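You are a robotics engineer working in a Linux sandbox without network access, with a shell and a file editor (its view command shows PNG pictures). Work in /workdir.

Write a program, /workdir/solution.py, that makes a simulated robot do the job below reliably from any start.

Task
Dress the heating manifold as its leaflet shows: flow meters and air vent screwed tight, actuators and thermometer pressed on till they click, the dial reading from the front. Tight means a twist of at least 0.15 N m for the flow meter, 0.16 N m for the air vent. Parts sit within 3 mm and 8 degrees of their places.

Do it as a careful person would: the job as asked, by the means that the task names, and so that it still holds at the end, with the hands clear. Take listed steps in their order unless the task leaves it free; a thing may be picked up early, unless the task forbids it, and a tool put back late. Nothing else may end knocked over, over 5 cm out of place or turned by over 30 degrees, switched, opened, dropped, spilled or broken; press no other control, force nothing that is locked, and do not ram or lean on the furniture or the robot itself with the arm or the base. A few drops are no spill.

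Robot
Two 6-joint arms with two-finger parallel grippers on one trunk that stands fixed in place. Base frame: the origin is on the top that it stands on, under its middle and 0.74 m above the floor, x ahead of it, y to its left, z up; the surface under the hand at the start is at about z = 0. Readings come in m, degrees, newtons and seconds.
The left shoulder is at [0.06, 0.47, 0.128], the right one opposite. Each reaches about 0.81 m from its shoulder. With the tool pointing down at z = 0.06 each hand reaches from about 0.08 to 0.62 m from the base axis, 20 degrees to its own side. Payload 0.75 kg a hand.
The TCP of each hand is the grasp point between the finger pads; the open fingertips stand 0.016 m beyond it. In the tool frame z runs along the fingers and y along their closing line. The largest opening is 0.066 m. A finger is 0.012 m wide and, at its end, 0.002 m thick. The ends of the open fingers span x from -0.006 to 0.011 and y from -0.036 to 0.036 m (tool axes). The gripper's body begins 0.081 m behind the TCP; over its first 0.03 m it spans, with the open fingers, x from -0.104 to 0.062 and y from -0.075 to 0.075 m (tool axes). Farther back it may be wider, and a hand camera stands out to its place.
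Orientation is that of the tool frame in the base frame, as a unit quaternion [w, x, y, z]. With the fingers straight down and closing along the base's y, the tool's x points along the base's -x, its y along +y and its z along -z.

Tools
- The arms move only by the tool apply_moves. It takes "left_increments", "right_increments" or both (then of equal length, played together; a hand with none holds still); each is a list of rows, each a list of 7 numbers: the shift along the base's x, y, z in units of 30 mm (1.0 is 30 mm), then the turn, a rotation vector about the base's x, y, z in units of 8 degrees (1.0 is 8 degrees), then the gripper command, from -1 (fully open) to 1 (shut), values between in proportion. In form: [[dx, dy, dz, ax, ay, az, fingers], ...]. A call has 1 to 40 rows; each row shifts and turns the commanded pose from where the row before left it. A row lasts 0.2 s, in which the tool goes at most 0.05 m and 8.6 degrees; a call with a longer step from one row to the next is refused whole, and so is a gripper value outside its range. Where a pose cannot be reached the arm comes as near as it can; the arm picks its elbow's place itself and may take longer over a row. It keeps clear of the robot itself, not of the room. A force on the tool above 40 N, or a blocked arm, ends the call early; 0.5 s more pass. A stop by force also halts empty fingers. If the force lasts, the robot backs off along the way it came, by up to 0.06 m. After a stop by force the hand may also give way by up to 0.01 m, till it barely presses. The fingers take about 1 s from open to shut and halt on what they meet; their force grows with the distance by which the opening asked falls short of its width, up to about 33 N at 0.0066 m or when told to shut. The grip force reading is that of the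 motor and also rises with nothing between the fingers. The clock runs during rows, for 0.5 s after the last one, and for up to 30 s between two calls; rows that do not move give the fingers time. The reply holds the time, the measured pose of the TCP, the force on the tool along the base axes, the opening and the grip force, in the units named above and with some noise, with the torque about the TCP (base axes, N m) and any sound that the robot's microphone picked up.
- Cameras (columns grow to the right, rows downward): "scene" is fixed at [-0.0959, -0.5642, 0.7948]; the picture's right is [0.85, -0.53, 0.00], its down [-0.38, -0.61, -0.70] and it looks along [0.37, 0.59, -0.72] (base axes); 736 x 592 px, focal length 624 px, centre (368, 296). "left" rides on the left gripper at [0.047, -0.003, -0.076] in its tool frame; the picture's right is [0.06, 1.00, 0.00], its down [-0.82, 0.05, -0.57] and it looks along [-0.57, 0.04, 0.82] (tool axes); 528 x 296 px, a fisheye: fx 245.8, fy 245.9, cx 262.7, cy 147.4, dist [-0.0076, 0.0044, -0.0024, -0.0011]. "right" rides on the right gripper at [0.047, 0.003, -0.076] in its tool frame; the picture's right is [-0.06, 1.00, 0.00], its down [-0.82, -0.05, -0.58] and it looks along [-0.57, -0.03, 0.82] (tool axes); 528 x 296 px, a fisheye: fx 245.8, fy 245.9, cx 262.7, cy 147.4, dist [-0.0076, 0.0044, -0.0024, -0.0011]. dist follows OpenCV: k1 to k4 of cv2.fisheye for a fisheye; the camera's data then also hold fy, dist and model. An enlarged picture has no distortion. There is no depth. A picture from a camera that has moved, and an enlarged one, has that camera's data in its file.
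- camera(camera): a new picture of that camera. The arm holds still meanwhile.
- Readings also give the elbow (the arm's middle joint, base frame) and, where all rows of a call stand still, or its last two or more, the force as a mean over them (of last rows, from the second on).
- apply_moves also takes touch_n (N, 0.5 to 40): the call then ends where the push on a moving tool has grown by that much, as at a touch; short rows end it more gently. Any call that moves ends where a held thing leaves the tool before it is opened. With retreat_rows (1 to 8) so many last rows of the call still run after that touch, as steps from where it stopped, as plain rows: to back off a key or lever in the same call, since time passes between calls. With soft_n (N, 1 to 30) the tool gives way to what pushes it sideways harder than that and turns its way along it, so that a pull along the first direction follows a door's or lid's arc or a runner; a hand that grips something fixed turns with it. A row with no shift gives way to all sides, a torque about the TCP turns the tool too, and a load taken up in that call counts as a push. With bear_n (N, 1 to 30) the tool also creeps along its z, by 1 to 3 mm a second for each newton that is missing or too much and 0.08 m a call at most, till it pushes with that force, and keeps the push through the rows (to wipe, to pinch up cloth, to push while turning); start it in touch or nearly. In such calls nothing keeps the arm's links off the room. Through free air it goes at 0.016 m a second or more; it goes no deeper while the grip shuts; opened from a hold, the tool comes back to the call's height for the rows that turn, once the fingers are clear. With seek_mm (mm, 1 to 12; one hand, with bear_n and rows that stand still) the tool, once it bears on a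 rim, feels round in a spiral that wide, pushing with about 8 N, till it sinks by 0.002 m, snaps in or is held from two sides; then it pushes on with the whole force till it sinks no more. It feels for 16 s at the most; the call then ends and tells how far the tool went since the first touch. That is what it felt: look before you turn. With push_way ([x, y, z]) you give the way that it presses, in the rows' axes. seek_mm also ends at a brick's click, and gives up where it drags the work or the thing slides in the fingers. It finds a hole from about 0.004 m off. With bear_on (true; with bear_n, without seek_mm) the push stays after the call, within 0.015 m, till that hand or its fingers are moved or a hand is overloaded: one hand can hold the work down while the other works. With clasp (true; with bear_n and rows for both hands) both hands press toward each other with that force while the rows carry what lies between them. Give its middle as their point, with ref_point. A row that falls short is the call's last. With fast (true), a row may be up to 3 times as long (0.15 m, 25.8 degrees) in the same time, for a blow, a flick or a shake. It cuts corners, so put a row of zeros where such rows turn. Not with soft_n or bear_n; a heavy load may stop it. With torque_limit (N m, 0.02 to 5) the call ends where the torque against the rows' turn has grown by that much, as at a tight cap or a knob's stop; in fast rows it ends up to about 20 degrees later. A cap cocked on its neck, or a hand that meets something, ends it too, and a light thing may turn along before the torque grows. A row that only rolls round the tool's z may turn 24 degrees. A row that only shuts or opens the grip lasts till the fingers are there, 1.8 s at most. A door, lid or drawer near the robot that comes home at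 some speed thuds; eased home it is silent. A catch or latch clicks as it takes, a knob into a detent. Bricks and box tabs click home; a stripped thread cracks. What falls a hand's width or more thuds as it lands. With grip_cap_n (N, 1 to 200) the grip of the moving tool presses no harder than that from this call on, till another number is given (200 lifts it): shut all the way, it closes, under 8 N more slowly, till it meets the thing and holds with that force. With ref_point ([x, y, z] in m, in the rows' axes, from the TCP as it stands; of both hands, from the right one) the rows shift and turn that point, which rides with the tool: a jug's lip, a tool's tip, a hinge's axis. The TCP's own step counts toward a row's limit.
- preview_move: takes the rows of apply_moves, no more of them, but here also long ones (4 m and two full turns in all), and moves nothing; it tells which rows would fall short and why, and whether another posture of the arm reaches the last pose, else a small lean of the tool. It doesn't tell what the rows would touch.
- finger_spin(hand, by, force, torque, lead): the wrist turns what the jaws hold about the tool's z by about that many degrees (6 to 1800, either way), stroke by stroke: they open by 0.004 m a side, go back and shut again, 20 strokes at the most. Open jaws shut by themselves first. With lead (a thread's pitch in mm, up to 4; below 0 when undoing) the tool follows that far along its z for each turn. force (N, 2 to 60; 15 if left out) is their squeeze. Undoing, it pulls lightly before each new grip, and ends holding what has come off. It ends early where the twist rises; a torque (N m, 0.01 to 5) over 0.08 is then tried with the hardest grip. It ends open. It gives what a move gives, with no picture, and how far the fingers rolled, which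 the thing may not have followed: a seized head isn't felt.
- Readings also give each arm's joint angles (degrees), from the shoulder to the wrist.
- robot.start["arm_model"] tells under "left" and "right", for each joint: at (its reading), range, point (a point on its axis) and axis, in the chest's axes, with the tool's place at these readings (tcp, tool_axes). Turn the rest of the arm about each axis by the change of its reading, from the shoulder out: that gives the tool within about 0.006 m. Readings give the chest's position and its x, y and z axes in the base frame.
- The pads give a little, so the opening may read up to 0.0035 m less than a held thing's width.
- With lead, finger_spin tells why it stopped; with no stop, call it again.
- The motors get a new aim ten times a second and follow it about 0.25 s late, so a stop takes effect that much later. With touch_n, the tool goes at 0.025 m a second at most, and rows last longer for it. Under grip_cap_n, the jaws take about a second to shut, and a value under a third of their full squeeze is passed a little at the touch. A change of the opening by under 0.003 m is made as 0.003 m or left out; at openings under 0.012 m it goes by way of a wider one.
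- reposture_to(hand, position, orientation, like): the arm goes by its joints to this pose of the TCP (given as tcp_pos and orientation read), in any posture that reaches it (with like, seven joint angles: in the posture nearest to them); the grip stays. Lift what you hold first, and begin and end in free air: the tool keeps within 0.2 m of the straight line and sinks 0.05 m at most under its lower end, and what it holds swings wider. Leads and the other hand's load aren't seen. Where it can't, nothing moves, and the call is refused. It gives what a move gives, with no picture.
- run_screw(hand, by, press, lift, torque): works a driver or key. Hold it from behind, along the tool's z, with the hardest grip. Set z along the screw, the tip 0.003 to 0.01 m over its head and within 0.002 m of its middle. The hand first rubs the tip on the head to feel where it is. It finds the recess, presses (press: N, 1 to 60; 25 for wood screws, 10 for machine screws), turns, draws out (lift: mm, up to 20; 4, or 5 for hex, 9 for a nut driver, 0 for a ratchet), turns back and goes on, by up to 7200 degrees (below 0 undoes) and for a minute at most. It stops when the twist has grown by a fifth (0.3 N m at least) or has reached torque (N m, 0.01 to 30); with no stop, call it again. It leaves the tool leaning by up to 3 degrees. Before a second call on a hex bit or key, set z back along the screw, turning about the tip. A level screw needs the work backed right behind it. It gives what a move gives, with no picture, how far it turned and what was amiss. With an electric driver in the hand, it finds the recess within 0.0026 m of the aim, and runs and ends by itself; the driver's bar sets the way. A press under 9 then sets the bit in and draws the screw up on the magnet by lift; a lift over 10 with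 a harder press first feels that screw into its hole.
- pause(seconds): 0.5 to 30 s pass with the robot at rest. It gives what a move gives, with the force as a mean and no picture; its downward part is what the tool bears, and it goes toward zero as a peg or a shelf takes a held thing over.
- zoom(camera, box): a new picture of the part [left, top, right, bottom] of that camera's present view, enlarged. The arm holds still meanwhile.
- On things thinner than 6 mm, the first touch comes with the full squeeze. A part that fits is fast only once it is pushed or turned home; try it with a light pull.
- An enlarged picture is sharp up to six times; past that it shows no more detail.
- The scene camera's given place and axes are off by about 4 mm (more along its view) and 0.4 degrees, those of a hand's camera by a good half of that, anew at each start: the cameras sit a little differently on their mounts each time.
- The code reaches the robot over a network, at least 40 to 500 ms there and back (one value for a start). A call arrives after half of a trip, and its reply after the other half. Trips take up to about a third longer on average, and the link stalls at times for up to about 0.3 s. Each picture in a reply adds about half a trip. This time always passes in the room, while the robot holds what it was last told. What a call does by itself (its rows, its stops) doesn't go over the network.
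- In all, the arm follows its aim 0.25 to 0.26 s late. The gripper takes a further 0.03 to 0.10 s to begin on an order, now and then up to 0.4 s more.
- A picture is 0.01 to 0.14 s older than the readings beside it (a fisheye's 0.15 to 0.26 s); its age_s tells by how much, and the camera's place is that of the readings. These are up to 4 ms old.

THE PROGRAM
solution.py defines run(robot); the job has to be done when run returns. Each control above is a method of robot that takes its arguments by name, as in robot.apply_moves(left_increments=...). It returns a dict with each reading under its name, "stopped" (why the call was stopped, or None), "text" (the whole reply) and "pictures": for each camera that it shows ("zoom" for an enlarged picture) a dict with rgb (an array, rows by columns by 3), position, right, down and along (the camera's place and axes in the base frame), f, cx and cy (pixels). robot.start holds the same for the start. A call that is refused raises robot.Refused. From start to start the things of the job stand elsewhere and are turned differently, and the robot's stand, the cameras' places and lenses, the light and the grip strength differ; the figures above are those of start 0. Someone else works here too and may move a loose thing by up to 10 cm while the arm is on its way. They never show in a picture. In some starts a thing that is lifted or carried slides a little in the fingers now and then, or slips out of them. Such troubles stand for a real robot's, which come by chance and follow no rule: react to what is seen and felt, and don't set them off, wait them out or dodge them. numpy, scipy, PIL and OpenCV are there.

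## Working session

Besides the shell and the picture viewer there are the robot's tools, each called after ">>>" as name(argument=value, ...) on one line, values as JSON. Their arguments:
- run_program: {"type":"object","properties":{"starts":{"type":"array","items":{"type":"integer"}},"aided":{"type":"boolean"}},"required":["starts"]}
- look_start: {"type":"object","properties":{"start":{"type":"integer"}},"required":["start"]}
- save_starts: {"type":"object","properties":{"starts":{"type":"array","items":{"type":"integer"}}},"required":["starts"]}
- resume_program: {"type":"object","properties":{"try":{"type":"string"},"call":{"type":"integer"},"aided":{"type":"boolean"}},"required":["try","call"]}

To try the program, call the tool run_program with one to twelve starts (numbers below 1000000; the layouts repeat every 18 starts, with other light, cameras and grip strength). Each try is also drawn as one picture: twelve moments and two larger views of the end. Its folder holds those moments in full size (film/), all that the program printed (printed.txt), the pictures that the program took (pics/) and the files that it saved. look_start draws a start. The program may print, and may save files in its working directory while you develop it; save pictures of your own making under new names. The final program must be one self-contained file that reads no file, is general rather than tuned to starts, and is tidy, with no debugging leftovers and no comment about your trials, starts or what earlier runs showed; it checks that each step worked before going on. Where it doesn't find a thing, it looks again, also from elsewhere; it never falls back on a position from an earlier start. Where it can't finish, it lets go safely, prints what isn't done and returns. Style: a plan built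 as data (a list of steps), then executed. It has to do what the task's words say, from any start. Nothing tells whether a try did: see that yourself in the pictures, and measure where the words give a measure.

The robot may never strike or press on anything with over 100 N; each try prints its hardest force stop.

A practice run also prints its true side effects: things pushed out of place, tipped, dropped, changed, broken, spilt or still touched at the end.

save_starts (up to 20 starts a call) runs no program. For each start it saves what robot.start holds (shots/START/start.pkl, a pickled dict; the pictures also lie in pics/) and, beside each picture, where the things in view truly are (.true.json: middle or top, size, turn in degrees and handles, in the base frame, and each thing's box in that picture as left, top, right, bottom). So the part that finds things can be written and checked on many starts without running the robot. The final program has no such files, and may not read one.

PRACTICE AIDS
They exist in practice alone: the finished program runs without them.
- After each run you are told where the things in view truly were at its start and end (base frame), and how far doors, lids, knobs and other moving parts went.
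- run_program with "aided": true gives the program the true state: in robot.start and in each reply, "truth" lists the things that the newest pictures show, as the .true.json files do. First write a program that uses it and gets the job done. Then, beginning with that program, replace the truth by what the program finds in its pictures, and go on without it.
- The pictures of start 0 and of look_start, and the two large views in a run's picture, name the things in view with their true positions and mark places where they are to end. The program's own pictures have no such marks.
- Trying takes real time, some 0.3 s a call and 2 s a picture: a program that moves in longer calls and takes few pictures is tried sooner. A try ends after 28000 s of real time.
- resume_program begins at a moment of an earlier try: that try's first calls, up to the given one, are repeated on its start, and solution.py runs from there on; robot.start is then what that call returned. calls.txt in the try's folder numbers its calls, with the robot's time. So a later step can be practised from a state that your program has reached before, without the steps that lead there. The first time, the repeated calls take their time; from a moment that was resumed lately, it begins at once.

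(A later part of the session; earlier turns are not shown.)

```bash
cd /workdir; cat src/h_bench.py src/f_rig.py
```

```text
# ---------------------------------------------------------------- room for the hands

HAND_BOXES = (((-19, -75, -98), (20, 75, -74)), ((20, -9, -93), (61, 9, -73)),
              ((-113, -22, -137), (-62, 22, -95)), ((-38, -26, -200), (31, 26, -85)))
LEANS = (0, *(way * lean for lean in (8, 16, 24, 32, 40, 48, 60, 75, 90, 105, 120, 135) for way in (1, -1)))
SPINS = range(0, 360, 15)
STEEPEST = 52                                                  # degrees of the tool from the vertical
TRAVEL_FLOOR = 0.1                                             # clears every loose part, seen or not
APPROACH_GAP, RELEASE_GAP = 16 * MM, 9 * MM


def box_points(low, high, spacing):
    lines = [np.linspace(a, b, 1 + int(np.ceil((b - a) / spacing))) for a, b in zip(low, high)]
    points = np.stack(np.meshgrid(*lines), -1).reshape(-1, 3)
    return points[((points == low) | (points == high)).any(1)]


@lru_cache
def hand_points(width):
    """Points all over the hand, in the tool's frame."""
    points = [box_points(low, high, 13) for low, high in HAND_BOXES]
    for z in range(16, -75, -6):
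        back, front = (np.interp(z, [-75, -55, 16], edge) for edge in ([-19, -27, -1.4], [20, 29, 8.7]))
        inner, outer = np.interp(z, [-55, 16], [7, 0]), np.interp(z, [-55, -37, 16], [27, 25, 2])
        section = [(back, inner), (front, inner), (0.6 * back, outer), (3, outer), (0.85 * front, outer)]
        points.append([(x, side * (y + width / 2 / MM), z) for x, y in section for side in (1, -1)])
    return np.vstack(points) * MM


def grip(kind, lean, spin):
    """The tool's pose in a part's frame, spun about its axis and leant about the closing line."""
    rotation, angle = turn(UP, spin) @ turn(AXIS_Y, -lean) @ DOWN, np.radians(abs(lean))
    height = kind.tip + (6 * np.cos(angle) + 5 * np.sin(angle)) * MM if abs(lean) < STEEPEST else kind.middle
    pad = np.array([0 if lean == 0 and kind in SCREWED else 3.5, 0, 10]) * MM
    return pose(UP * height - rotation @ pad, rotation)


def backed(tool, distance):
    return tool @ pose((0, 0, -distance))


def standoff(kind):
    """How far back the open fingers stand just clear of a part."""
    return max(30 * MM, kind.height - kind.tip + 6 * MM)


class Bench:
    """What is known to stand on the table, and the ways for the hands among it."""

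    def __init__(self, rig):
        self.rig, self.board_place = rig, np.eye(4)
        self.loose, self.holders, self.mounted = [], [], {}
        self.chance, self.whim = np.random.default_rng(0), 0.0
        self.body, self.shunned, self.leaflet = Shape(), Shape(), Shape()
        self.body.cylinder((0, 0), 0, 600, 60)
        for arm in rig.arms:
            for height, radius in ((80, 100), (175, 80), (220, 70)):
                self.body.cylinder(arm.shoulder[:2] / MM, 0, height, radius)
            self.shunned.cylinder(arm.shoulder[:2] / MM, 0, 95, 126)
        self.leaflet.box((100, 0, 100), (200, 900, 400))

    @property
    def board(self):
        return self.rig.manifold() @ self.board_place

    def handiest(self, kind):
        """The loose parts of a kind; one that has failed twice waits, and one that stands comes before one that lies."""
        return sorted((part for part in self.loose if part.kind is kind),
                      key=lambda part: (part.tries // 2, part.tilt > 45, -part.tries, -part.evidence))

    def grounded(self, part, view):
        """A part that seems to reach into the board or the table, drawn out of it toward the camera."""
        points = carry(part.pose, part_points(part.kind))
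        over_board = BOARD.distance(carry(inverse(self.board), points * [1, 1, 0] + UP * BOARD_TOP / 2)) < -4 * MM
        sight = view.pose[:3, 3] - part.middle
        depth = max(0, np.max(BOARD_TOP * over_board - points[:, 2]))
        return replace(part, pose=shifted(part.pose, sight * depth / sight[2]))

    def note_loose(self, kind, foot):
        """Remember where a part was left, or may have fallen; it is the next to be looked at."""
        self.loose.append(Part(kind, foot, evidence=np.inf))

    def note_holder(self, kind, foot):
        """Remember the empty holder that a part with a stem was drawn from."""
        self.holders = [(kind, foot)] + [held for held in self.holders if np.linalg.norm((held[1] - foot)[:3, 3]) > 0.02]

    def fixtures(self, besides=None):
        """The manifold and what is on it, as (shape, pose) pairs."""
        manifold = self.rig.manifold()
        return [(MANIFOLD, manifold), *((port.kind.shape, manifold @ foot)
                                        for port, foot in self.mounted.items() if port is not besides)]

    def obstacles(self, besides=None):
        """All that the hands keep off; the leaflet is taken to lean back from anywhere behind the board."""
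        board = self.board
        behind = unit(board[:3, 1] * np.sign(board[0, 1]))
        leaflet = pose(board[:3, 3] + 0.165 * behind, turn(UP, heading(behind)) @ turn(AXIS_Y, 17))
        return [*self.fixtures(besides), (self.body, np.eye(4)), (self.leaflet, leaflet),
                *((part.kind.shape, part.pose) for part in self.loose if part is not besides)]

    def room(self, points, obstacles):
        """The least gap between the points and anything; the ground, well known, may come nearer."""
        ground = min(points[:, 2].min(), BOARD.distance(carry(inverse(self.board), points)).min())
        room = 3 * ground + 3 * MM
        for shape, where in obstacles:
            local = carry(inverse(where), points)
            local = local[shape.within(local, 0.04)]
            room = min(room, shape.distance(local).min() if len(local) else 0.04)
        return room

    def cramp(self, arm, tool, width):
        """How deep a hand seems, by its readings, to reach into the space round an arm's foot that it is kept from."""
        if np.linalg.norm((tool[:3, 3] - arm.shoulder)[:2]) > 0.26:
            return 0.0
        reading = forward(arm.shoulder, arm.joints_for(tool))
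        return max(0.0, -self.shunned.distance(carry(reading, hand_points(width))).min())

    def cost(self, arm, tools, width, obstacles):
        """How hard it is for a hand to take all these poses, give or take a whim; infinite if it can't."""
        tilt = angle_between(tools[0][:3, 2], -UP)
        strain = max(arm.strain(tool) for tool in tools) if tilt < STEEPEST else np.inf
        if strain == np.inf:
            return strain
        room = self.room(np.vstack([carry(tool, hand_points(width)) for tool in tools]), obstacles) / MM
        if room < 2.5:
            return np.inf
        cramp = max(self.cramp(arm, tool, width) for tool in tools) / MM
        return (strain + (tilt / 25) ** 2 + (max(0, 12 - room) / 4) ** 2 + (cramp / 3) ** 2
                + self.whim * self.chance.random())

    def grips(self, arm, kind, foot, rise, gap, besides, leans=LEANS):
        """{(lean, spin): cost} for the grips with which a hand can come to a part's pose, and lift it by rise."""
        obstacles, costs = self.obstacles(besides), {}
        for lean, spin in product(leans, SPINS):
            tool = foot @ grip(kind, lean, spin)
            tools = [tool, backed(tool, standoff(kind) / 2), backed(tool, standoff(kind)), shifted(tool, rise * UP)]
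            costs[lean, spin] = self.cost(arm, tools, kind.width + gap, obstacles)
        return {key: cost for key, cost in costs.items() if cost < np.inf}

    def turning_grip(self, port, degrees):
        """(degrees, arm, (lean, spin)): the best grip for turning a part in its port by as much of that as it can."""
        for most in (60, 30, 15):
            change, options = np.clip(degrees, -most, most), []
            for arm in self.rig.arms:
                starts, ends = (self.grips(arm, port.kind, self.rig.manifold() @ port.foot(port.seat, spin), 0,
                                           RELEASE_GAP, port) for spin in (0, change))
                options += [(cost + ends[key], arm, key) for key, cost in starts.items() if key in ends]
            if options:
                return change, *min(options, key=lambda option: option[0])[1:]
        raise Setback(f"no hand can take the {port.name}")

    def vantage(self, point, nearest=0.13):
        """The hand, and the pose for it, that best looks down on a point from a distance; None if there is none."""
        obstacles = self.obstacles()
        for distance in (nearest, nearest + 0.05):
            options = [(arm, backed(pose(point, turn(UP, spin) @ turn(AXIS_Y, lean) @ DOWN), distance))
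                       for arm in self.rig.arms for lean in (0, 15, -15, 30, -30) for spin in range(0, 360, 30)]
            costs = [self.cost(arm, [tool, backed(tool, -0.02)], OPENING, obstacles) for arm, tool in options]
            if min(costs) < np.inf:
                return options[np.argmin(costs)]
        return None

    def route(self, arm, goal, load=np.zeros((0, 3)), besides=None):
        """Waypoints up, across and down to a goal, as low as is clear; load: points of what the hand holds."""
        obstacles, points = self.obstacles(besides), np.vstack([hand_points(round(arm.width, 3)), load])

        def sweep(path):
            return np.vstack([carry(forward(arm.shoulder + arm.errors[6:9], joints + arm.errors[:6]), points)
                              for joints in path])

        start, options = arm.tool, []
        for via, height in product(([], [arm.hub]), np.arange(max(start[2, 3], goal[2, 3]), 0.33, 0.015)):
            way = [arm.within_reach(shifted(tool, UP * (height - tool[2, 3]))) for tool in (start, *via, goal)] + [goal]
            if any(arm.joints_for(tool) is None for tool in way):
                continue
            up, most, whole = (arm.path(way[:count], 0.015, ease=False) for count in (1, -1, len(way)))
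            across = sweep(most[len(up) - 1:])
            if across[:, 2].min() > TRAVEL_FLOOR:
                ends = self.room(sweep(whole[1:len(up)] + whole[len(most):]), obstacles)
                allowed = min(self.room(carry(tool, points), obstacles) for tool in (start, goal))
                options.append((min(self.room(across, obstacles), ends + max(14 * MM, 18 * MM - allowed)), way))
                if options[-1][0] > 16 * MM:
                    break
        room, way = max(options, key=lambda option: option[0], default=(0, None))
        if room < 6 * MM:
            raise Setback(f"the {arm.name} hand has no clear way to {goal[:3, 3].round(3)}")
        return way

    def free_spots(self, part):
        """Points on the board with room for a part and the hand, the best first."""
        grid = level_grid(np.arange(-0.375, 0.38, 0.03), np.arange(-0.105, 0.11, 0.03), 0.02).reshape(-1, 3)
        grid = carry(self.board, grid)
        obstacles = self.obstacles(part) + [(kind.shape, foot) for kind, foot in self.holders]
        room = np.min([shape.distance(carry(inverse(where), grid)) for shape, where in obstacles], 0)
        merit = np.minimum(room, 0.1) - 0.25 * np.linalg.norm(grid - part.middle, axis=1)
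        return [grid[i] for i in np.argsort(-merit) if room[i] > 0.05]

    def longest_stroke(self, port):
        """(arm, lean, spins): the widest clockwise sweep that a hand can make round a part in its port."""
        foot, obstacles, strokes = self.rig.manifold() @ port.foot(port.seat), self.obstacles(port), []
        for arm, lean in product(self.rig.arms, LEANS[:9]):
            spins = range(0, -720, -10)
            tools = [foot @ grip(port.kind, lean, spin) for spin in spins[:36]]
            clear = [self.cost(arm, [tool, shifted(tool, 6 * MM * UP), backed(tool, standoff(port.kind))],
                               port.kind.width + RELEASE_GAP, obstacles) < np.inf for tool in tools]
            for is_clear, run in groupby(spins, key=lambda spin: clear[-spin // 10 % 36]):
                run = list(run)
                if is_clear and len(run) > 3:
                    strokes.append((10 * len(run) - 4 * abs(lean), arm, lean, run))
        if not strokes:
            raise Setback(f"no hand can turn the {port.name}")
        return max(strokes, key=lambda stroke: stroke[0])[1:]


# ---------------------------------------------------------------- the hand as its own camera sees it (mm)

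FINGER_EDGE = np.array([(11.88, 11.3, -4), (8.72, 0.13, 15.9), (-1.37, -0.15, 14.96), (-17.86, 4.51, -30)])
FINGER_PATCHES = (
    np.array([(8.7, 0.1, 15.9), (-1.4, -0.15, 15), (-28, 7.3, -57), (-10, 10, -85), (20, 65, -80), (19.5, 38, -52)]),
    np.array([(20, 10, -38), (21.5, 19, -37), (21.5, 35, -37), (19, 45, -39), (5, 62, -55), (-5, 12, -60)]))
WIDE_BOX = (114, 0, 414, 200)


class Fingers:
    """The edges of both fingers near their tips, in the tool's frame."""

    def __init__(self, width):
        self.width = width

    def corners(self, points):
        return [(points * MM + [0, self.width / 2, 0]) * [1, side, 1] for side in (1, -1)]

    def outline(self, view, placed, blockers=()):
        points, along, out = [], [], []
        for corners in self.corners(FINGER_EDGE):
            for start, end, count in zip(corners, corners[1:], (14, 5, 24)):
                line = np.linspace(start, end, count + 2)[1:-1]
                points += list(line)
                along += [unit(end - start)] * count
                out += list(unit(line - corners.mean(0)))
        outline = Outline(np.array(points), np.array(along), np.array(out), np.full(len(points), DARK))
        return outline.only(view.shows(view.pixel(carry(placed, outline.points))))

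    def hide(self, view, placed):
        mask = np.zeros(view.hidden.shape, np.uint8)
        for corners in (corners for patch in FINGER_PATCHES for corners in self.corners(patch)):
            border = np.concatenate([np.linspace(a, b, 12) for a, b in zip(corners, np.roll(corners, -1, 0))])
            cv2.fillPoly(mask, [np.clip(view.pixel(carry(placed, border)), -3000, 3000).astype(np.int32)], 1)
        view.hidden |= cv2.dilate(mask, np.ones((7, 7), np.uint8)) > 0


# ---------------------------------------------------------------- the robot and what it believes

SEEN = 0.6                                                     # share of a shape's edges that has to show


def gaussian_prior(placed, covariance):
    whiten = np.linalg.inv(np.linalg.cholesky(covariance))
    return lambda at: whiten @ difference(placed, at)


class Rig:
    """Both arms, and a Kalman filter over their errors and the manifold's place (x, y, heading)."""

    def __init__(self, robot):
        self.robot, self.clicks = robot, 0
        self.arms = self.left, self.right = [Arm(self, name, robot.start) for name in ("left", "right")]
        count = len(ARM_DOUBT)
        self.slots = {self.left: slice(0, count), self.right: slice(count, 2 * count)}
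        self.doubt = np.concatenate([ARM_DOUBT, ARM_DOUBT, [20 * MM, 20 * MM, 3.0]])
        self.state, self.covariance = np.zeros(len(self.doubt)), np.diag(self.doubt ** 2)
        for arm in self.arms:
            arm.errors = self.state[self.slots[arm]]

    def call(self, control, **arguments):
        try:
            reply = getattr(self.robot, control)(**arguments)
        except self.robot.Refused as refusal:
            raise Setback(f"{control} was refused: {refusal}") from refusal
        heard = str(reply.get("heard"))
        self.clicks += heard.count("snap") - heard.count("pop")
        for arm in self.arms if "left_tcp_pos" in reply else ():
            arm.read(reply)
        return reply

    def picture(self, camera, box=None):
        reply = self.call("camera", camera=camera) if box is None else self.call(
            "zoom", camera=camera, box=[int(edge) for edge in box])
        return View(reply["pictures"][camera if box is None else "zoom"])

    def look(self, arm, box=WIDE_BOX):
        """A picture from a hand, with the fingers masked."""
        view = self.picture(arm.name, box)
        view.pose = arm.camera
        Fingers(arm.width).hide(view, inverse(arm.true_mount(arm.errors)))
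        return view

    def manifold(self, state=None):
        x, y, degrees = (self.state if state is None else state)[-3:]
        return pose((x, y, BOARD_TOP), turn(UP, degrees))

    def put_manifold(self, seen):
        self.state[-3:] = *seen[:2, 3], heading(seen[:3, 0])

    def loosen_manifold(self, shift, degrees):
        self.covariance[-3:, -3:] += np.diag([shift, shift, degrees]) ** 2

    def learn(self, view, shape, predict, jitter, blockers=(), start=None):
        """Fit a shape whose pose in the view predict(state) gives, and update the filter if it is seen."""
        expected = predict(self.state)
        slopes = np.column_stack([difference(expected, predict(self.state + 0.01 * step)) / (0.01 * size)
                                  for step, size in zip(np.diag(self.doubt), self.doubt)])
        spread = (slopes @ (self.covariance + np.diag(jitter * self.doubt) ** 2) @ slopes.T
                  + np.diag([0.3 * MM] * 3 + [0.001] * 3) ** 2)
        prior = gaussian_prior(expected, spread)
        fit = fit_shape(view, shape, expected if start is None else start, prior, blockers=blockers)
        if fit.support < 0.75:
            guesses = [turned(expected, turn(UP, degrees), np.zeros(3)) for degrees in (-3, 0, 3)]
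            found = search_shape(view, shape, guesses, 0.13 * view.f, prior, blockers)
            fit = max(fit, found, key=lambda each: each.support * each.count ** 0.25)
        if fit.support > SEEN:
            gain = self.covariance @ slopes.T @ np.linalg.inv(spread)
            self.state += gain @ difference(expected, fit.placed)
            self.covariance -= gain @ (spread - np.linalg.inv(fit.information)) @ gain.T
        return fit

    def learn_mount(self, arm):
        slot = self.slots[arm]
        return self.learn(self.picture(arm.name, WIDE_BOX), Fingers(arm.width),
                          lambda state: inverse(arm.true_mount(state[slot])), 0.05)

    def learn_manifold(self, arm, view, blockers=(), start=None):
        """Gives the manifold's pose as this view shows it, or None; blockers are (shape, pose) pairs."""
        slot, blockers = self.slots[arm], [(shape, inverse(view.pose) @ where) for shape, where in blockers]

        def predict(state):
            return inverse(arm.true_tool(state[slot]) @ arm.true_mount(state[slot])) @ self.manifold(state)

        fit = self.learn(view, MANIFOLD, predict, 0.1, blockers, start)
        view.pose = arm.camera
        return view.pose @ fit.placed if fit.support > SEEN else None
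```

```bash
cd /workdir; sed -n 1,260p src/i_steps.py
```

```text
# ---------------------------------------------------------------- the steps of the job

OVERVIEWS = ((58, 0.28), (45, 0.25), (70, 0.3))                # degrees inward and m from a shoulder
SURVEYS = (((55, 0.4), (55, 0.24), (15, 0.3)), ((74, 0.33), (30, 0.43), (-10, 0.2), (65, 0.47), (0, 0.43), (74, 0.2)))
CALIBRATION = ((0, 0.25, 0.25, 25, 0), (7, 0.08, 0.19, 0, 50), (0, 0.03, 0.2, 15, 0))
PUSHES = {ACTUATOR: (12, 17, 22, 27), THERMOMETER: (8, 12, 16)}  # N
SNUG, TIGHT = 0.16, 0.3                                        # N m, with the thread's own friction
MOST_TURNS, MOST_REGRIPS = 7, 5
HOVER, CAUGHT, HOLDER_DEPTH = 13 * MM, 2.5 * MM, 20 * MM
HOME, STRAIGHT = 3, 4                                          # mm over a seat; degrees that a dial may be turned


@dataclass
class Station:
    """Where a part is set down: its foot's pose there, how deep it goes in, and the port if it is one."""
    foot: np.ndarray
    depth: float = 0.0
    port: Port = None


@dataclass
class Load:
    """A part in a hand: its pose in the tool's frame, where it was taken from and where it goes."""
    kind: Kind
    held: np.ndarray
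    origin: Station
    goal: Station = None


def level(matrix):
    return pose([*matrix[:2, 3], BOARD_TOP], turn(UP, heading(matrix[:3, 0])))


def aligned(tool, load, foot):
    """The tool's pose, changed as little as needed to give its load the foot's place and axis."""
    part = tool @ load.held
    swing = turn_between(part[:3, 2], foot[:3, 2])
    if load.kind is THERMOMETER:
        twist = turn_vector(foot[:3, :3] @ (swing @ part[:3, :3]).T)
        swing = swing if np.linalg.norm(twist) > 25 else foot[:3, :3] @ part[:3, :3].T
    return shifted(turned(tool, swing, part[:3, 3]), foot[:3, 3] - part[:3, 3])


def askew(kind, foot):
    """How far a part on the manifold is turned from reading from the front."""
    return heading(foot[:3, 0]) if kind is THERMOMETER else 0.0


class Fitter:
    """Looks, takes, sets in, screws and presses; each step checks its work and raises Setback if it is amiss."""

    def __init__(self, robot):
        self.rig = Rig(robot)
        self.bench = Bench(self.rig)
        self.arm, self.load, self.doubted, self.pressed = None, None, None, set()

    # moving about

    def park(self):
        if self.arm:
            self.go(self.arm, self.arm.rest)
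            self.arm = None

    def use(self, arm):
        if arm is not self.arm:
            self.park()
        self.arm = arm

    def go(self, arm, goal, besides=None):
        self.use(arm)
        load = carry(self.load.held, part_points(self.load.kind)) if self.load else np.zeros((0, 3))
        arm.move(*self.bench.route(arm, goal, load, besides))

    def look_from(self, arm, tool, opening=OPENING, besides=None):
        self.go(arm, tool, besides)
        arm.open_to(opening)
        return self.rig.look(arm)

    def look_at(self, point, nearest=0.13):
        """A close view of a point from above, or None if no hand can take one."""
        vantage = self.bench.vantage(point, nearest)
        return vantage and self.look_from(*vantage)

    def grasp(self, kind, tool):
        """From just short of a grip, line up with it, go in and shut."""
        self.arm.settle(backed(tool, standoff(kind)), 4 * MM, 1)
        self.arm.settle(backed(tool, 0.6 * standoff(kind)), 1.5 * MM, 3)
        self.arm.move(tool, step=0.006)
        self.arm.settle(tool, 1.8 * MM, 2)
        self.shut_on(kind)

    def shut_on(self, kind):
        self.arm.open_to(0)
        if not self.holds(kind):
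            raise Setback(f"the fingers shut to {self.arm.width / MM:.0f} mm, which is not on the {kind.name}")

    def holds(self, kind):
        return -4.5 * MM < self.arm.width - kind.width < 2.5 * MM

    def let_go(self, kind):
        self.arm.restate()
        self.arm.open_to(kind.width + RELEASE_GAP)
        self.load = None
        self.arm.move(self.arm.within_reach(backed(self.arm.tool, standoff(kind))), step=0.01)

    # looking

    def find_manifold(self):
        """Find the manifold, from the scene camera or else from a hand, and the board under it."""
        for arm in self.rig.arms:
            arm.restate()
            arm.move(arm.within_reach(shifted(arm.tool, UP * max(0, 0.25 - arm.tool[2, 3]))), arm.rest)
        scene = view = self.rig.picture("scene")
        fit = find_level(view, MANIFOLD, BRASS, 70 * MM, 4 * MM)
        for (inward, radius), arm in product(OVERVIEWS, self.rig.arms):
            if fit.support < 0.72:
                arm.move(arm.over(inward, radius, 0.25, 25))
                view = self.rig.look(arm)
                fit = find_level(view, MANIFOLD, BRASS, 70 * MM, 4 * MM)
                arm.move(arm.rest)
        if fit.support < 0.72:
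            raise Setback("the manifold is nowhere in sight")
        self.rig.put_manifold(view.pose @ fit.placed)
        board = find_level(scene, BOARD, RED, -4 * MM, 6 * MM, self.rig.manifold()[:3, 3])
        if board.support < 0.4:
            raise Setback("the board under the manifold doesn't show")
        self.bench.board_place = inverse(self.rig.manifold()) @ level(scene.pose @ board.placed)

    def calibrate(self, arm):
        """Learn an arm's errors from its own fingers and from views of the manifold."""
        self.rig.learn_mount(arm)
        seen = 0
        for aside, back, z, tilt, roll in CALIBRATION:
            way = self.rig.manifold()[:3, 3] - arm.shoulder
            tool = arm.over(-arm.side * heading(way) - aside, np.hypot(*way[:2]) - back, z, tilt, roll)
            self.use(arm)
            arm.move(arm.within_reach(tool))
            view = self.rig.look(arm)
            start = None if seen else find_level(view, MANIFOLD, BRASS, 70 * MM, 4 * MM).placed
            seen += self.rig.learn_manifold(arm, view, start=start) is not None
        if seen < 2:
            raise Setback(f"the {arm.name} hand didn't get to see the manifold")

    def observe(self, view, expected=()):
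        """Note the loose parts that a view shows, in place of those expected and of what else was known there."""
        found = [self.bench.grounded(part, view) for part in detect(view, self.bench.fixtures(), expected)]
        for new in found:
            new.tries = max((part.tries for part in self.bench.loose if part.among([new])), default=0)
        self.bench.loose = found + [part for part in self.bench.loose if not part.among([*found, *expected])]
        return found

    def see_board(self, view):
        eye = inverse(view.pose)
        guess = eye @ self.bench.board
        prior = gaussian_prior(guess, np.diag([0.03, 0.03, 0.002, 0.005, 0.005, 0.02]) ** 2)
        blockers = [(shape, eye @ where) for shape, where in self.bench.fixtures()]
        fit = search_shape(view, BOARD, [guess], 0.1 * view.f, prior, blockers)
        if fit.support > SEEN and fit.count > 40:
            self.bench.board_place = inverse(self.rig.manifold()) @ level(view.pose @ fit.placed)

    def search(self):
        """Yields at once, and then after each look over the table from another place."""
        yield
        for places, arm in product(SURVEYS, sorted(self.rig.arms, key=lambda arm: arm is not self.arm)):
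            for inward, radius in places:
                roll = self.bench.chance.uniform(-15, 15)
                view = self.look_from(arm, arm.within_reach(arm.over(inward, radius, 0.26, 0, roll)))
                self.see_board(view)
                self.observe(view)
                yield

    def survey(self, wanted):
        """Search till so many of each kind are known; what stays unseen is looked for again when it is needed."""
        for _ in self.search():
            if all(len(self.bench.handiest(kind)) >= count for kind, count in wanted.items()):
                break

    def inspect(self, part):
        """Look closely where a part was; gives it as it lies now, or None."""
        part.tries += 1
        view = self.look_at(part.middle)
        found = self.observe(view, [part]) if view else []
        return min((new for new in found if new.kind is part.kind and new.among([part], 0.12)), default=None,
                   key=lambda new: np.linalg.norm(new.middle - part.middle))

    def see_load(self, view):
        """Measure how the part sits in the fingers, if enough of it shows."""
        load, tool = self.load, self.arm.tool
        part = fit_part(view.lenient(), load.kind, [tool @ load.held], 10 * MM, self.bench.fixtures(),
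                        (3, 1.2, 3, 1.5, 5, 1.5), tool[:3, :3])
        if part.support > 0.5:
            load.held = inverse(tool) @ part.pose

    def see_manifold(self, view):
        blockers = self.bench.fixtures()[1:]
        if self.load:
            blockers.append((self.load.kind.shape, self.arm.tool @ self.load.held))
        self.rig.loosen_manifold(1 * MM, 0.3)
        seen = self.rig.learn_manifold(self.arm, view, blockers)
        return self.rig.manifold() if seen is None else seen

    def see_mounted(self, port, view):
        """Measure how a part stands in its port; gives its height over its seat (mm), or None if it doesn't show."""
        manifold, known = self.see_manifold(view), self.bench.mounted[port]
        guesses = [manifold @ port.foot(height, heading(known[:3, 0]))
                   for height in np.linspace(port.seat, port.rest, 1 + round((port.rest - port.seat) / 3))]
        part = fit_part(view.lenient(), port.kind, guesses, 8 * MM,
                        [(MANIFOLD, manifold), *self.bench.fixtures(port)[1:]], (1.5, 1.5, 3, 2, 2, 20))
        foot = inverse(manifold) @ part.pose
        if part.support < 0.5 or not port.holds(foot):
            return None
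        self.bench.mounted[port] = port.foot(foot[2, 3] / MM, heading(foot[:3, 0]))
        return foot[2, 3] / MM - port.seat

    def measure(self, port, highest=np.inf):
        """See a part in its port from where the hand is, and from elsewhere if it doesn't show or seems too high."""
        height = self.see_mounted(port, self.rig.look(self.arm))
        if height is None or height > highest:
            view = self.look_at(carry(self.rig.manifold() @ self.bench.mounted[port], UP * port.kind.middle), 0.09)
            height = self.see_mounted(port, view) if view else height
        return height

    def confirm(self, port):
        """Check that a part stands in its port; if it doesn't, it counts as loose again."""
        self.doubted = None
        if self.measure(port) is None and not self.clicked():
            self.bench.note_loose(port.kind, self.rig.manifold() @ self.bench.mounted.pop(port))
            raise Setback(f"the {port.name} isn't in its place")

    def clicked(self):
        """Whether the part that is being pressed on has been heard to click."""
        return self.rig.clicks > len(self.pressed)

    # taking and putting

    def stations(self, part, port):
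        """Where to bring a part: to its port, else upright, else laid toward a shoulder."""
        kind, spots = part.kind, self.bench.free_spots(part)[:10]
        if part.tilt < 45 or kind in STEMMED:
            yield Station(self.rig.manifold() @ port.foot(port.rest), (port.mouth - port.rest) * MM, port)
        if kind in STEMMED:
            yield from (Station(foot, HOLDER_DEPTH) for owner, foot in self.bench.holders if owner is kind)
        else:
            yield from (Station(resting(kind, spot)) for spot in spots)
        for spot in spots if part.tilt > 45 else ():
            arm = min(self.rig.arms, key=lambda arm: np.linalg.norm(arm.shoulder - spot))
            yield Station(resting(kind, spot, 90, heading(arm.shoulder - spot) + 35 * arm.side))

    def plan_move(self, part, port):
        """The best way to move a part on: (arm, grip, grip at the station, station), or None."""
        kind, bench = part.kind, self.bench
        takes = {arm: bench.grips(arm, kind, part.pose, 25 * MM, APPROACH_GAP, part) for arm in self.rig.arms}
        for station in self.stations(part, port):
            options = []
            for arm in self.rig.arms:
                leans = {lean for lean, _ in takes[arm]}
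                puts = bench.grips(arm, kind, station.foot, station.depth + HOVER, RELEASE_GAP, part, leans)
                options += [(first + second + 8 * (kind is THERMOMETER and here != there), arm, here, there)
                            for (here, first), (there, second) in product(takes[arm].items(), puts.items())
                            if here[0] == there[0]]
```

```bash
cd /workdir; sed -n 260,490p src/i_steps.py; cat src/j_plan.py
```

```text
                            if here[0] == there[0]]
            if options:
                _, arm, here, there = min(options, key=lambda option: option[0])
                return arm, grip(kind, *here), grip(kind, *there), station
        return None

    def choose(self, port):
        """A loose part for a port, and its move. The search goes on while no known part can be taken."""
        tried = []
        for _ in self.search():
            for known in self.bench.handiest(port.kind):
                part = None if known.among(tried) else self.inspect(known)
                move = part and self.plan_move(part, port)
                if move:
                    return part, *move
                tried += [known, part or known]
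        raise Setback(f"there is no {port.kind.name} that a hand can take")

    def take(self, arm, part, hold):
        kind, others = part.kind, [(other.kind.shape, other.pose) for other in self.bench.loose if other is not part]
        view = self.look_from(arm, backed(part.pose @ hold, standoff(kind)), kind.width + APPROACH_GAP, part)
        guesses = [part.pose, *any_pose(kind, part.middle, view)]
        seen = self.bench.grounded(fit_resting(view, kind, guesses, 14 * MM, self.bench.fixtures() + others), view)
        swing = angle_between(seen.pose[:3, 2], part.pose[:3, 2])
        if seen.evidence < kind.least_evidence / 2 or swing > 15 or not seen.among([part], 12 * MM):
            self.observe(view)
            raise Setback(f"the {kind.name} isn't where it was")
        foot = pose(seen.pose[:3, 3], turn_between(part.pose[:3, 2], seen.pose[:3, 2]) @ part.pose[:3, :3])
        self.grasp(kind, foot @ hold)
        in_holder = kind in STEMMED and part.tilt < 10 and foot[2, 3] < 0.04
        self.load = Load(kind, inverse(arm.tool) @ seen.pose, Station(seen.pose, HOLDER_DEPTH * in_holder))
        self.bench.loose.remove(part)
        if in_holder:
            self.bench.note_holder(kind, foot)
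        arm.move(shifted(arm.tool, 25 * MM * UP), step=0.008)

    def aim(self, tool):
        """Hold the load over its station; gives the tool's pose that brings it home."""
        arm, load, port, foot = self.arm, self.load, self.load.goal.port, self.load.goal.foot
        for _ in range(4):
            view = self.rig.look(arm)
            self.see_load(view)
            tool = aligned(tool, load, self.see_manifold(view) @ port.foot(port.rest) if port else foot)
            if port and self.bench.room(carry(tool, hand_points(load.kind.width)), self.bench.obstacles()) < 0:
                raise Setback(f"the {load.kind.name} has slid too far in the fingers")
            hover = shifted(tool, (load.goal.depth + HOVER) * UP)
            if arm.miss(hover) < 5 * MM:
                break
            arm.move(hover, step=0.01)
        return tool

    def sink(self, tool):
        """Go down to a pose, aiming a little deeper; tells whether the load let the hand get there."""
        for _ in range(2):
            self.arm.move(shifted(tool, -1.5 * MM * UP), step=0.003)
            if self.arm.tool[2, 3] - tool[2, 3] < CAUGHT or self.clicked():
                return True
        return False

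    def lower(self, tool, depth):
        """Bring the load down; tells whether it went in. A stem that catches is tried nearer, a sleeve felt on."""
        arm, inward = self.arm, unit((self.arm.shoulder - tool[:3, 3]) * [1, 1, 0])
        for aside in (np.zeros(3), *(turn(UP, degrees) @ inward * 1.4 * MM for degrees in (45, -45))):
            above, entering, home = (shifted(tool, aside + height * UP) for height in (depth + 4 * MM, depth - 6 * MM, 0))
            arm.move(above, step=0.005)
            arm.settle(above, 1 * MM, 2)
            if (depth < 7 * MM or self.sink(entering)) and self.sink(home) or not depth:
                return True
            if self.load.kind not in STEMMED:
                arm.feel_in()
                return arm.tool[2, 3] - tool[2, 3] < CAUGHT or self.clicked()
        return False

    def push_home(self, kind, tool):
        """Press harder and harder; tells whether the part has clicked."""
        tool = shifted(tool, (self.arm.tool - tool)[:3, 3] * [1, 1, 0])
        for force in PUSHES[kind]:
            if not self.clicked():
                self.arm.move(tool, push=force)
        return self.clicked()

    def entered(self, port, tool):
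        """Whether the load is truly in its port: a push fit that stands straight has to click, all else is looked at."""
        arm, load = self.arm, self.load
        if load.kind in PUSHES and abs(askew(load.kind, inverse(self.rig.manifold()) @ arm.tool @ load.held)) < STRAIGHT:
            return self.push_home(load.kind, tool)
        view = self.rig.look(arm)
        self.see_load(view)
        return port.holds(inverse(self.see_manifold(view)) @ arm.tool @ load.held) or self.clicked()

    def put(self, hold, station):
        """Carry the load to a station, set it in and let go, looking anew whenever it catches on the rim."""
        arm, tool, hover = self.arm, station.foot @ hold, (station.depth + HOVER) * UP
        self.load.goal = station
        self.go(arm, shifted(tool, hover))
        for _ in range(3):
            tool = self.aim(tool)
            if self.lower(tool, station.depth) and (not station.port or self.entered(station.port, tool)):
                return self.release()
            arm.move(shifted(tool, hover), step=0.005)
        raise Setback(f"the {self.load.kind.name} doesn't go in")

    def release(self):
        """Leave the load where it stands."""
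        arm, load, port = self.arm, self.load, self.load.goal.port
        foot = arm.tool @ load.held
        if port:
            self.bench.mounted[port] = port.foot(port.rest, heading((inverse(self.rig.manifold()) @ foot)[:3, 0]))
        else:
            self.bench.note_loose(load.kind, foot)
        self.let_go(load.kind)
        if port:
            self.confirm(port)

    def set_in(self, port):
        """Bring a loose part to its port, by way of the table if it has to be stood up first."""
        for _ in range(MOST_REGRIPS):
            if port in self.bench.mounted:
                return
            part, arm, here, there, station = self.choose(port)
            self.take(arm, part, here)
            self.put(there, station)
        if port not in self.bench.mounted:
            raise Setback(f"the {port.kind.name} won't stand up")

    # fastening

    def regrip(self, arm, port, hold):
        """Take hold of a part that stands in its port; gives the manifold's pose."""
        kind = port.kind
        view = self.look_from(arm, backed(self.rig.manifold() @ hold, standoff(kind)), kind.width + RELEASE_GAP, port)
        manifold, self.doubted = self.see_manifold(view), port
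        self.grasp(kind, manifold @ hold)
        self.doubted = None
        return manifold

    def stroke(self, tools, tight):
        """Turn through the poses, in small steps once the twist rises; tells whether the part came tight."""
        arm, snug = self.arm, 0
        if not arm.sweep(tools[1:], 12, torque_limit=SNUG)["stopped"] and arm.twist < SNUG:
            return False
        for tool in tools[min(np.argmin([arm.miss(tool) for tool in tools]) + 1, len(tools) - 1):]:
            arm.sweep([tool], 12)
            snug += arm.twist > SNUG
            if arm.twist > tight or snug > 10:
                return True
        return False

    def screw(self, port):
        """Screw a part that stands in its port tight, stroke by stroke."""
        self.set_in(port)
        kind, (arm, lean, spins) = port.kind, self.bench.longest_stroke(port)
        spins = np.linspace(spins[0], spins[-1], 1 + (spins[0] - spins[-1]) // 6)
        holds = [port.foot(port.seat + 2) @ grip(kind, lean, spin) for spin in spins]
        for count in range(int(MOST_TURNS * 360 / np.ptp(spins)) + 1):
            if count % 6 == 0:
                tools = self.regrip(arm, port, holds[0]) @ holds
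            else:
                arm.open_to(kind.width + RELEASE_GAP)
                arm.sweep(tools[-2::-1], 23)
                arm.settle(tools[0], 2 * MM, 2)
                self.shut_on(kind)
            tight = self.stroke(tools, TIGHT + 0.3 * np.sin(np.radians(abs(lean))))
            if tight or count % 6 == 5:
                self.let_go(kind)
            if tight and (self.measure(port, HOME) or 0) > HOME:
                raise Setback(f"the {port.name} binds before it is home")
            if tight:
                return
        raise Setback(f"the {port.name} doesn't come tight")

    def adjust(self, port):
        """Take a push fit in its port again, turn it toward straight, and once it is so press it home."""
        kind, stands = port.kind, self.bench.mounted[port]
        wanted, height = -askew(kind, stands), np.clip(stands[2, 3] / MM, port.seat, port.rest)
        change, arm, key = self.bench.turning_grip(port, wanted)
        holds = [port.foot(height, spin) @ grip(kind, *key) for spin in np.linspace(0, change, 9)]
        tools = self.regrip(arm, port, holds[0]) @ holds
        arm.move(*tools[1:])
        self.bench.mounted[port] = port.foot(height, change - wanted)
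        if change == wanted:
            self.push_home(kind, tools[-1])
        self.let_go(kind)
        self.confirm(port)

    def press(self, port):
        """See to it that a push fit has clicked, and that a dial reads from the front."""
        self.set_in(port)
        for _ in range(MOST_REGRIPS):
            if self.clicked() and abs(askew(port.kind, self.bench.mounted[port])) < STRAIGHT:
                self.pressed.add(port)
                return
            self.adjust(port)
        raise Setback(f"the {port.name} is turned askew" if self.clicked() else f"the {port.name} doesn't click")

    # after a setback

    def put_back(self):
        """Set the load down where it came from, or else, turned as it was there, on a free spot."""
        load, hold, foot = self.load, inverse(self.load.held), self.load.origin.foot
        under = [*foot[:2, 3], carry(foot, part_points(load.kind))[:, 2].min()]
        stations = [load.origin] * (load.goal is not load.origin) + [
            Station(shifted(foot, np.array([*spot[:2], BOARD_TOP]) - under))
            for spot in self.bench.free_spots(Part(load.kind, foot))]
        obstacles = self.bench.obstacles()
        self.put(hold, next((station for station in stations if np.isfinite(
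            self.bench.cost(self.arm, [station.foot @ hold], load.kind.width + RELEASE_GAP, obstacles))), load.origin))

    def recover(self):
        """Set down what the hand carries, or let go of what it grips, draw it clear, and settle any doubt."""
        arm, load = self.arm, self.load
        if arm is None:
            return
        arm.restate()
        if load and self.clicked():
            self.release()
        elif load and self.holds(load.kind):
            self.put_back()
        elif load:
            self.bench.note_loose(load.kind, resting(load.kind, arm.tool[:3, 3]))
            self.load = None
        if arm.fingers > 0.9:
            arm.open_to(arm.width + RELEASE_GAP)
            arm.move(arm.within_reach(backed(arm.tool, 0.04 * (arm.tool[2, 3] < 0.17))), step=0.01)
        if self.doubted:
            self.confirm(self.doubted)


# ---------------------------------------------------------------- the plan

TRIES = 7


@dataclass
class Step:
    """One of a Fitter's methods, and what it works on."""
    name: str
    action: object
    arguments: tuple = ()


def preparation(fitter):
    return [Step("find the manifold", fitter.find_manifold),
            *(Step(f"calibrate the {arm.name} arm", fitter.calibrate, (arm,)) for arm in fitter.rig.arms),
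            Step("find the parts", fitter.survey, ({FLOW_METER: 3, VENT: 1, RING: 3, ACTUATOR: 3, THERMOMETER: 1},))]


def far_first(fitter, ports):
    """Ports in the order in which the arm that brings their parts doesn't reach over what it has set."""
    parts = [part.middle for part in fitter.bench.handiest(ports[0].kind)] or [np.zeros(3)]
    arm = min(fitter.rig.arms, key=lambda arm: np.linalg.norm(arm.shoulder - np.mean(parts, 0)))
    return sorted(ports, key=lambda port: -np.linalg.norm((fitter.rig.manifold() @ port.foot(0))[:3, 3] - arm.shoulder))


def leaflet(fitter):
    """The leaflet's steps, in its order."""
    set_in, screw, press = ("set in", fitter.set_in), ("screw tight", fitter.screw), ("press home", fitter.press)
    stages = [(BOSSES, [set_in, screw]), ([END_BOSS], [set_in, screw]), (VALVES, [set_in]),
              (COLLARS, [set_in, press]), ([POCKET], [set_in, press])]
    return [Step(f"{verb} the {port.name}", action, (port,))
            for ports, actions in stages for port in far_first(fitter, ports) for verb, action in actions]


def ending(fitter):
    return [Step("let go", fitter.recover), Step("draw the hands clear", fitter.park)]


def attempt(fitter, step):
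    """Try a step till it is done, recovering from each setback and choosing more freely after it."""
    for setbacks in range(TRIES):
        fitter.bench.whim = 10 * setbacks
        try:
            if setbacks:
                fitter.recover()
            step.action(*step.arguments)
            return True
        except Setback as setback:
            print(f"{step.name}: {setback}")
    return False


def execute(fitter, steps):
    """Run steps in their order till one fails; gives those that aren't done."""
    for number, step in enumerate(steps):
        if not attempt(fitter, step):
            return steps[number:]
    return []


def run(robot):
    fitter = Fitter(robot)
    undone = execute(fitter, preparation(fitter))
    undone += leaflet(fitter) if undone else execute(fitter, leaflet(fitter))
    undone += execute(fitter, ending(fitter))
    print("Not done: " + "; ".join(step.name for step in undone) if undone else "The manifold is dressed.")
```

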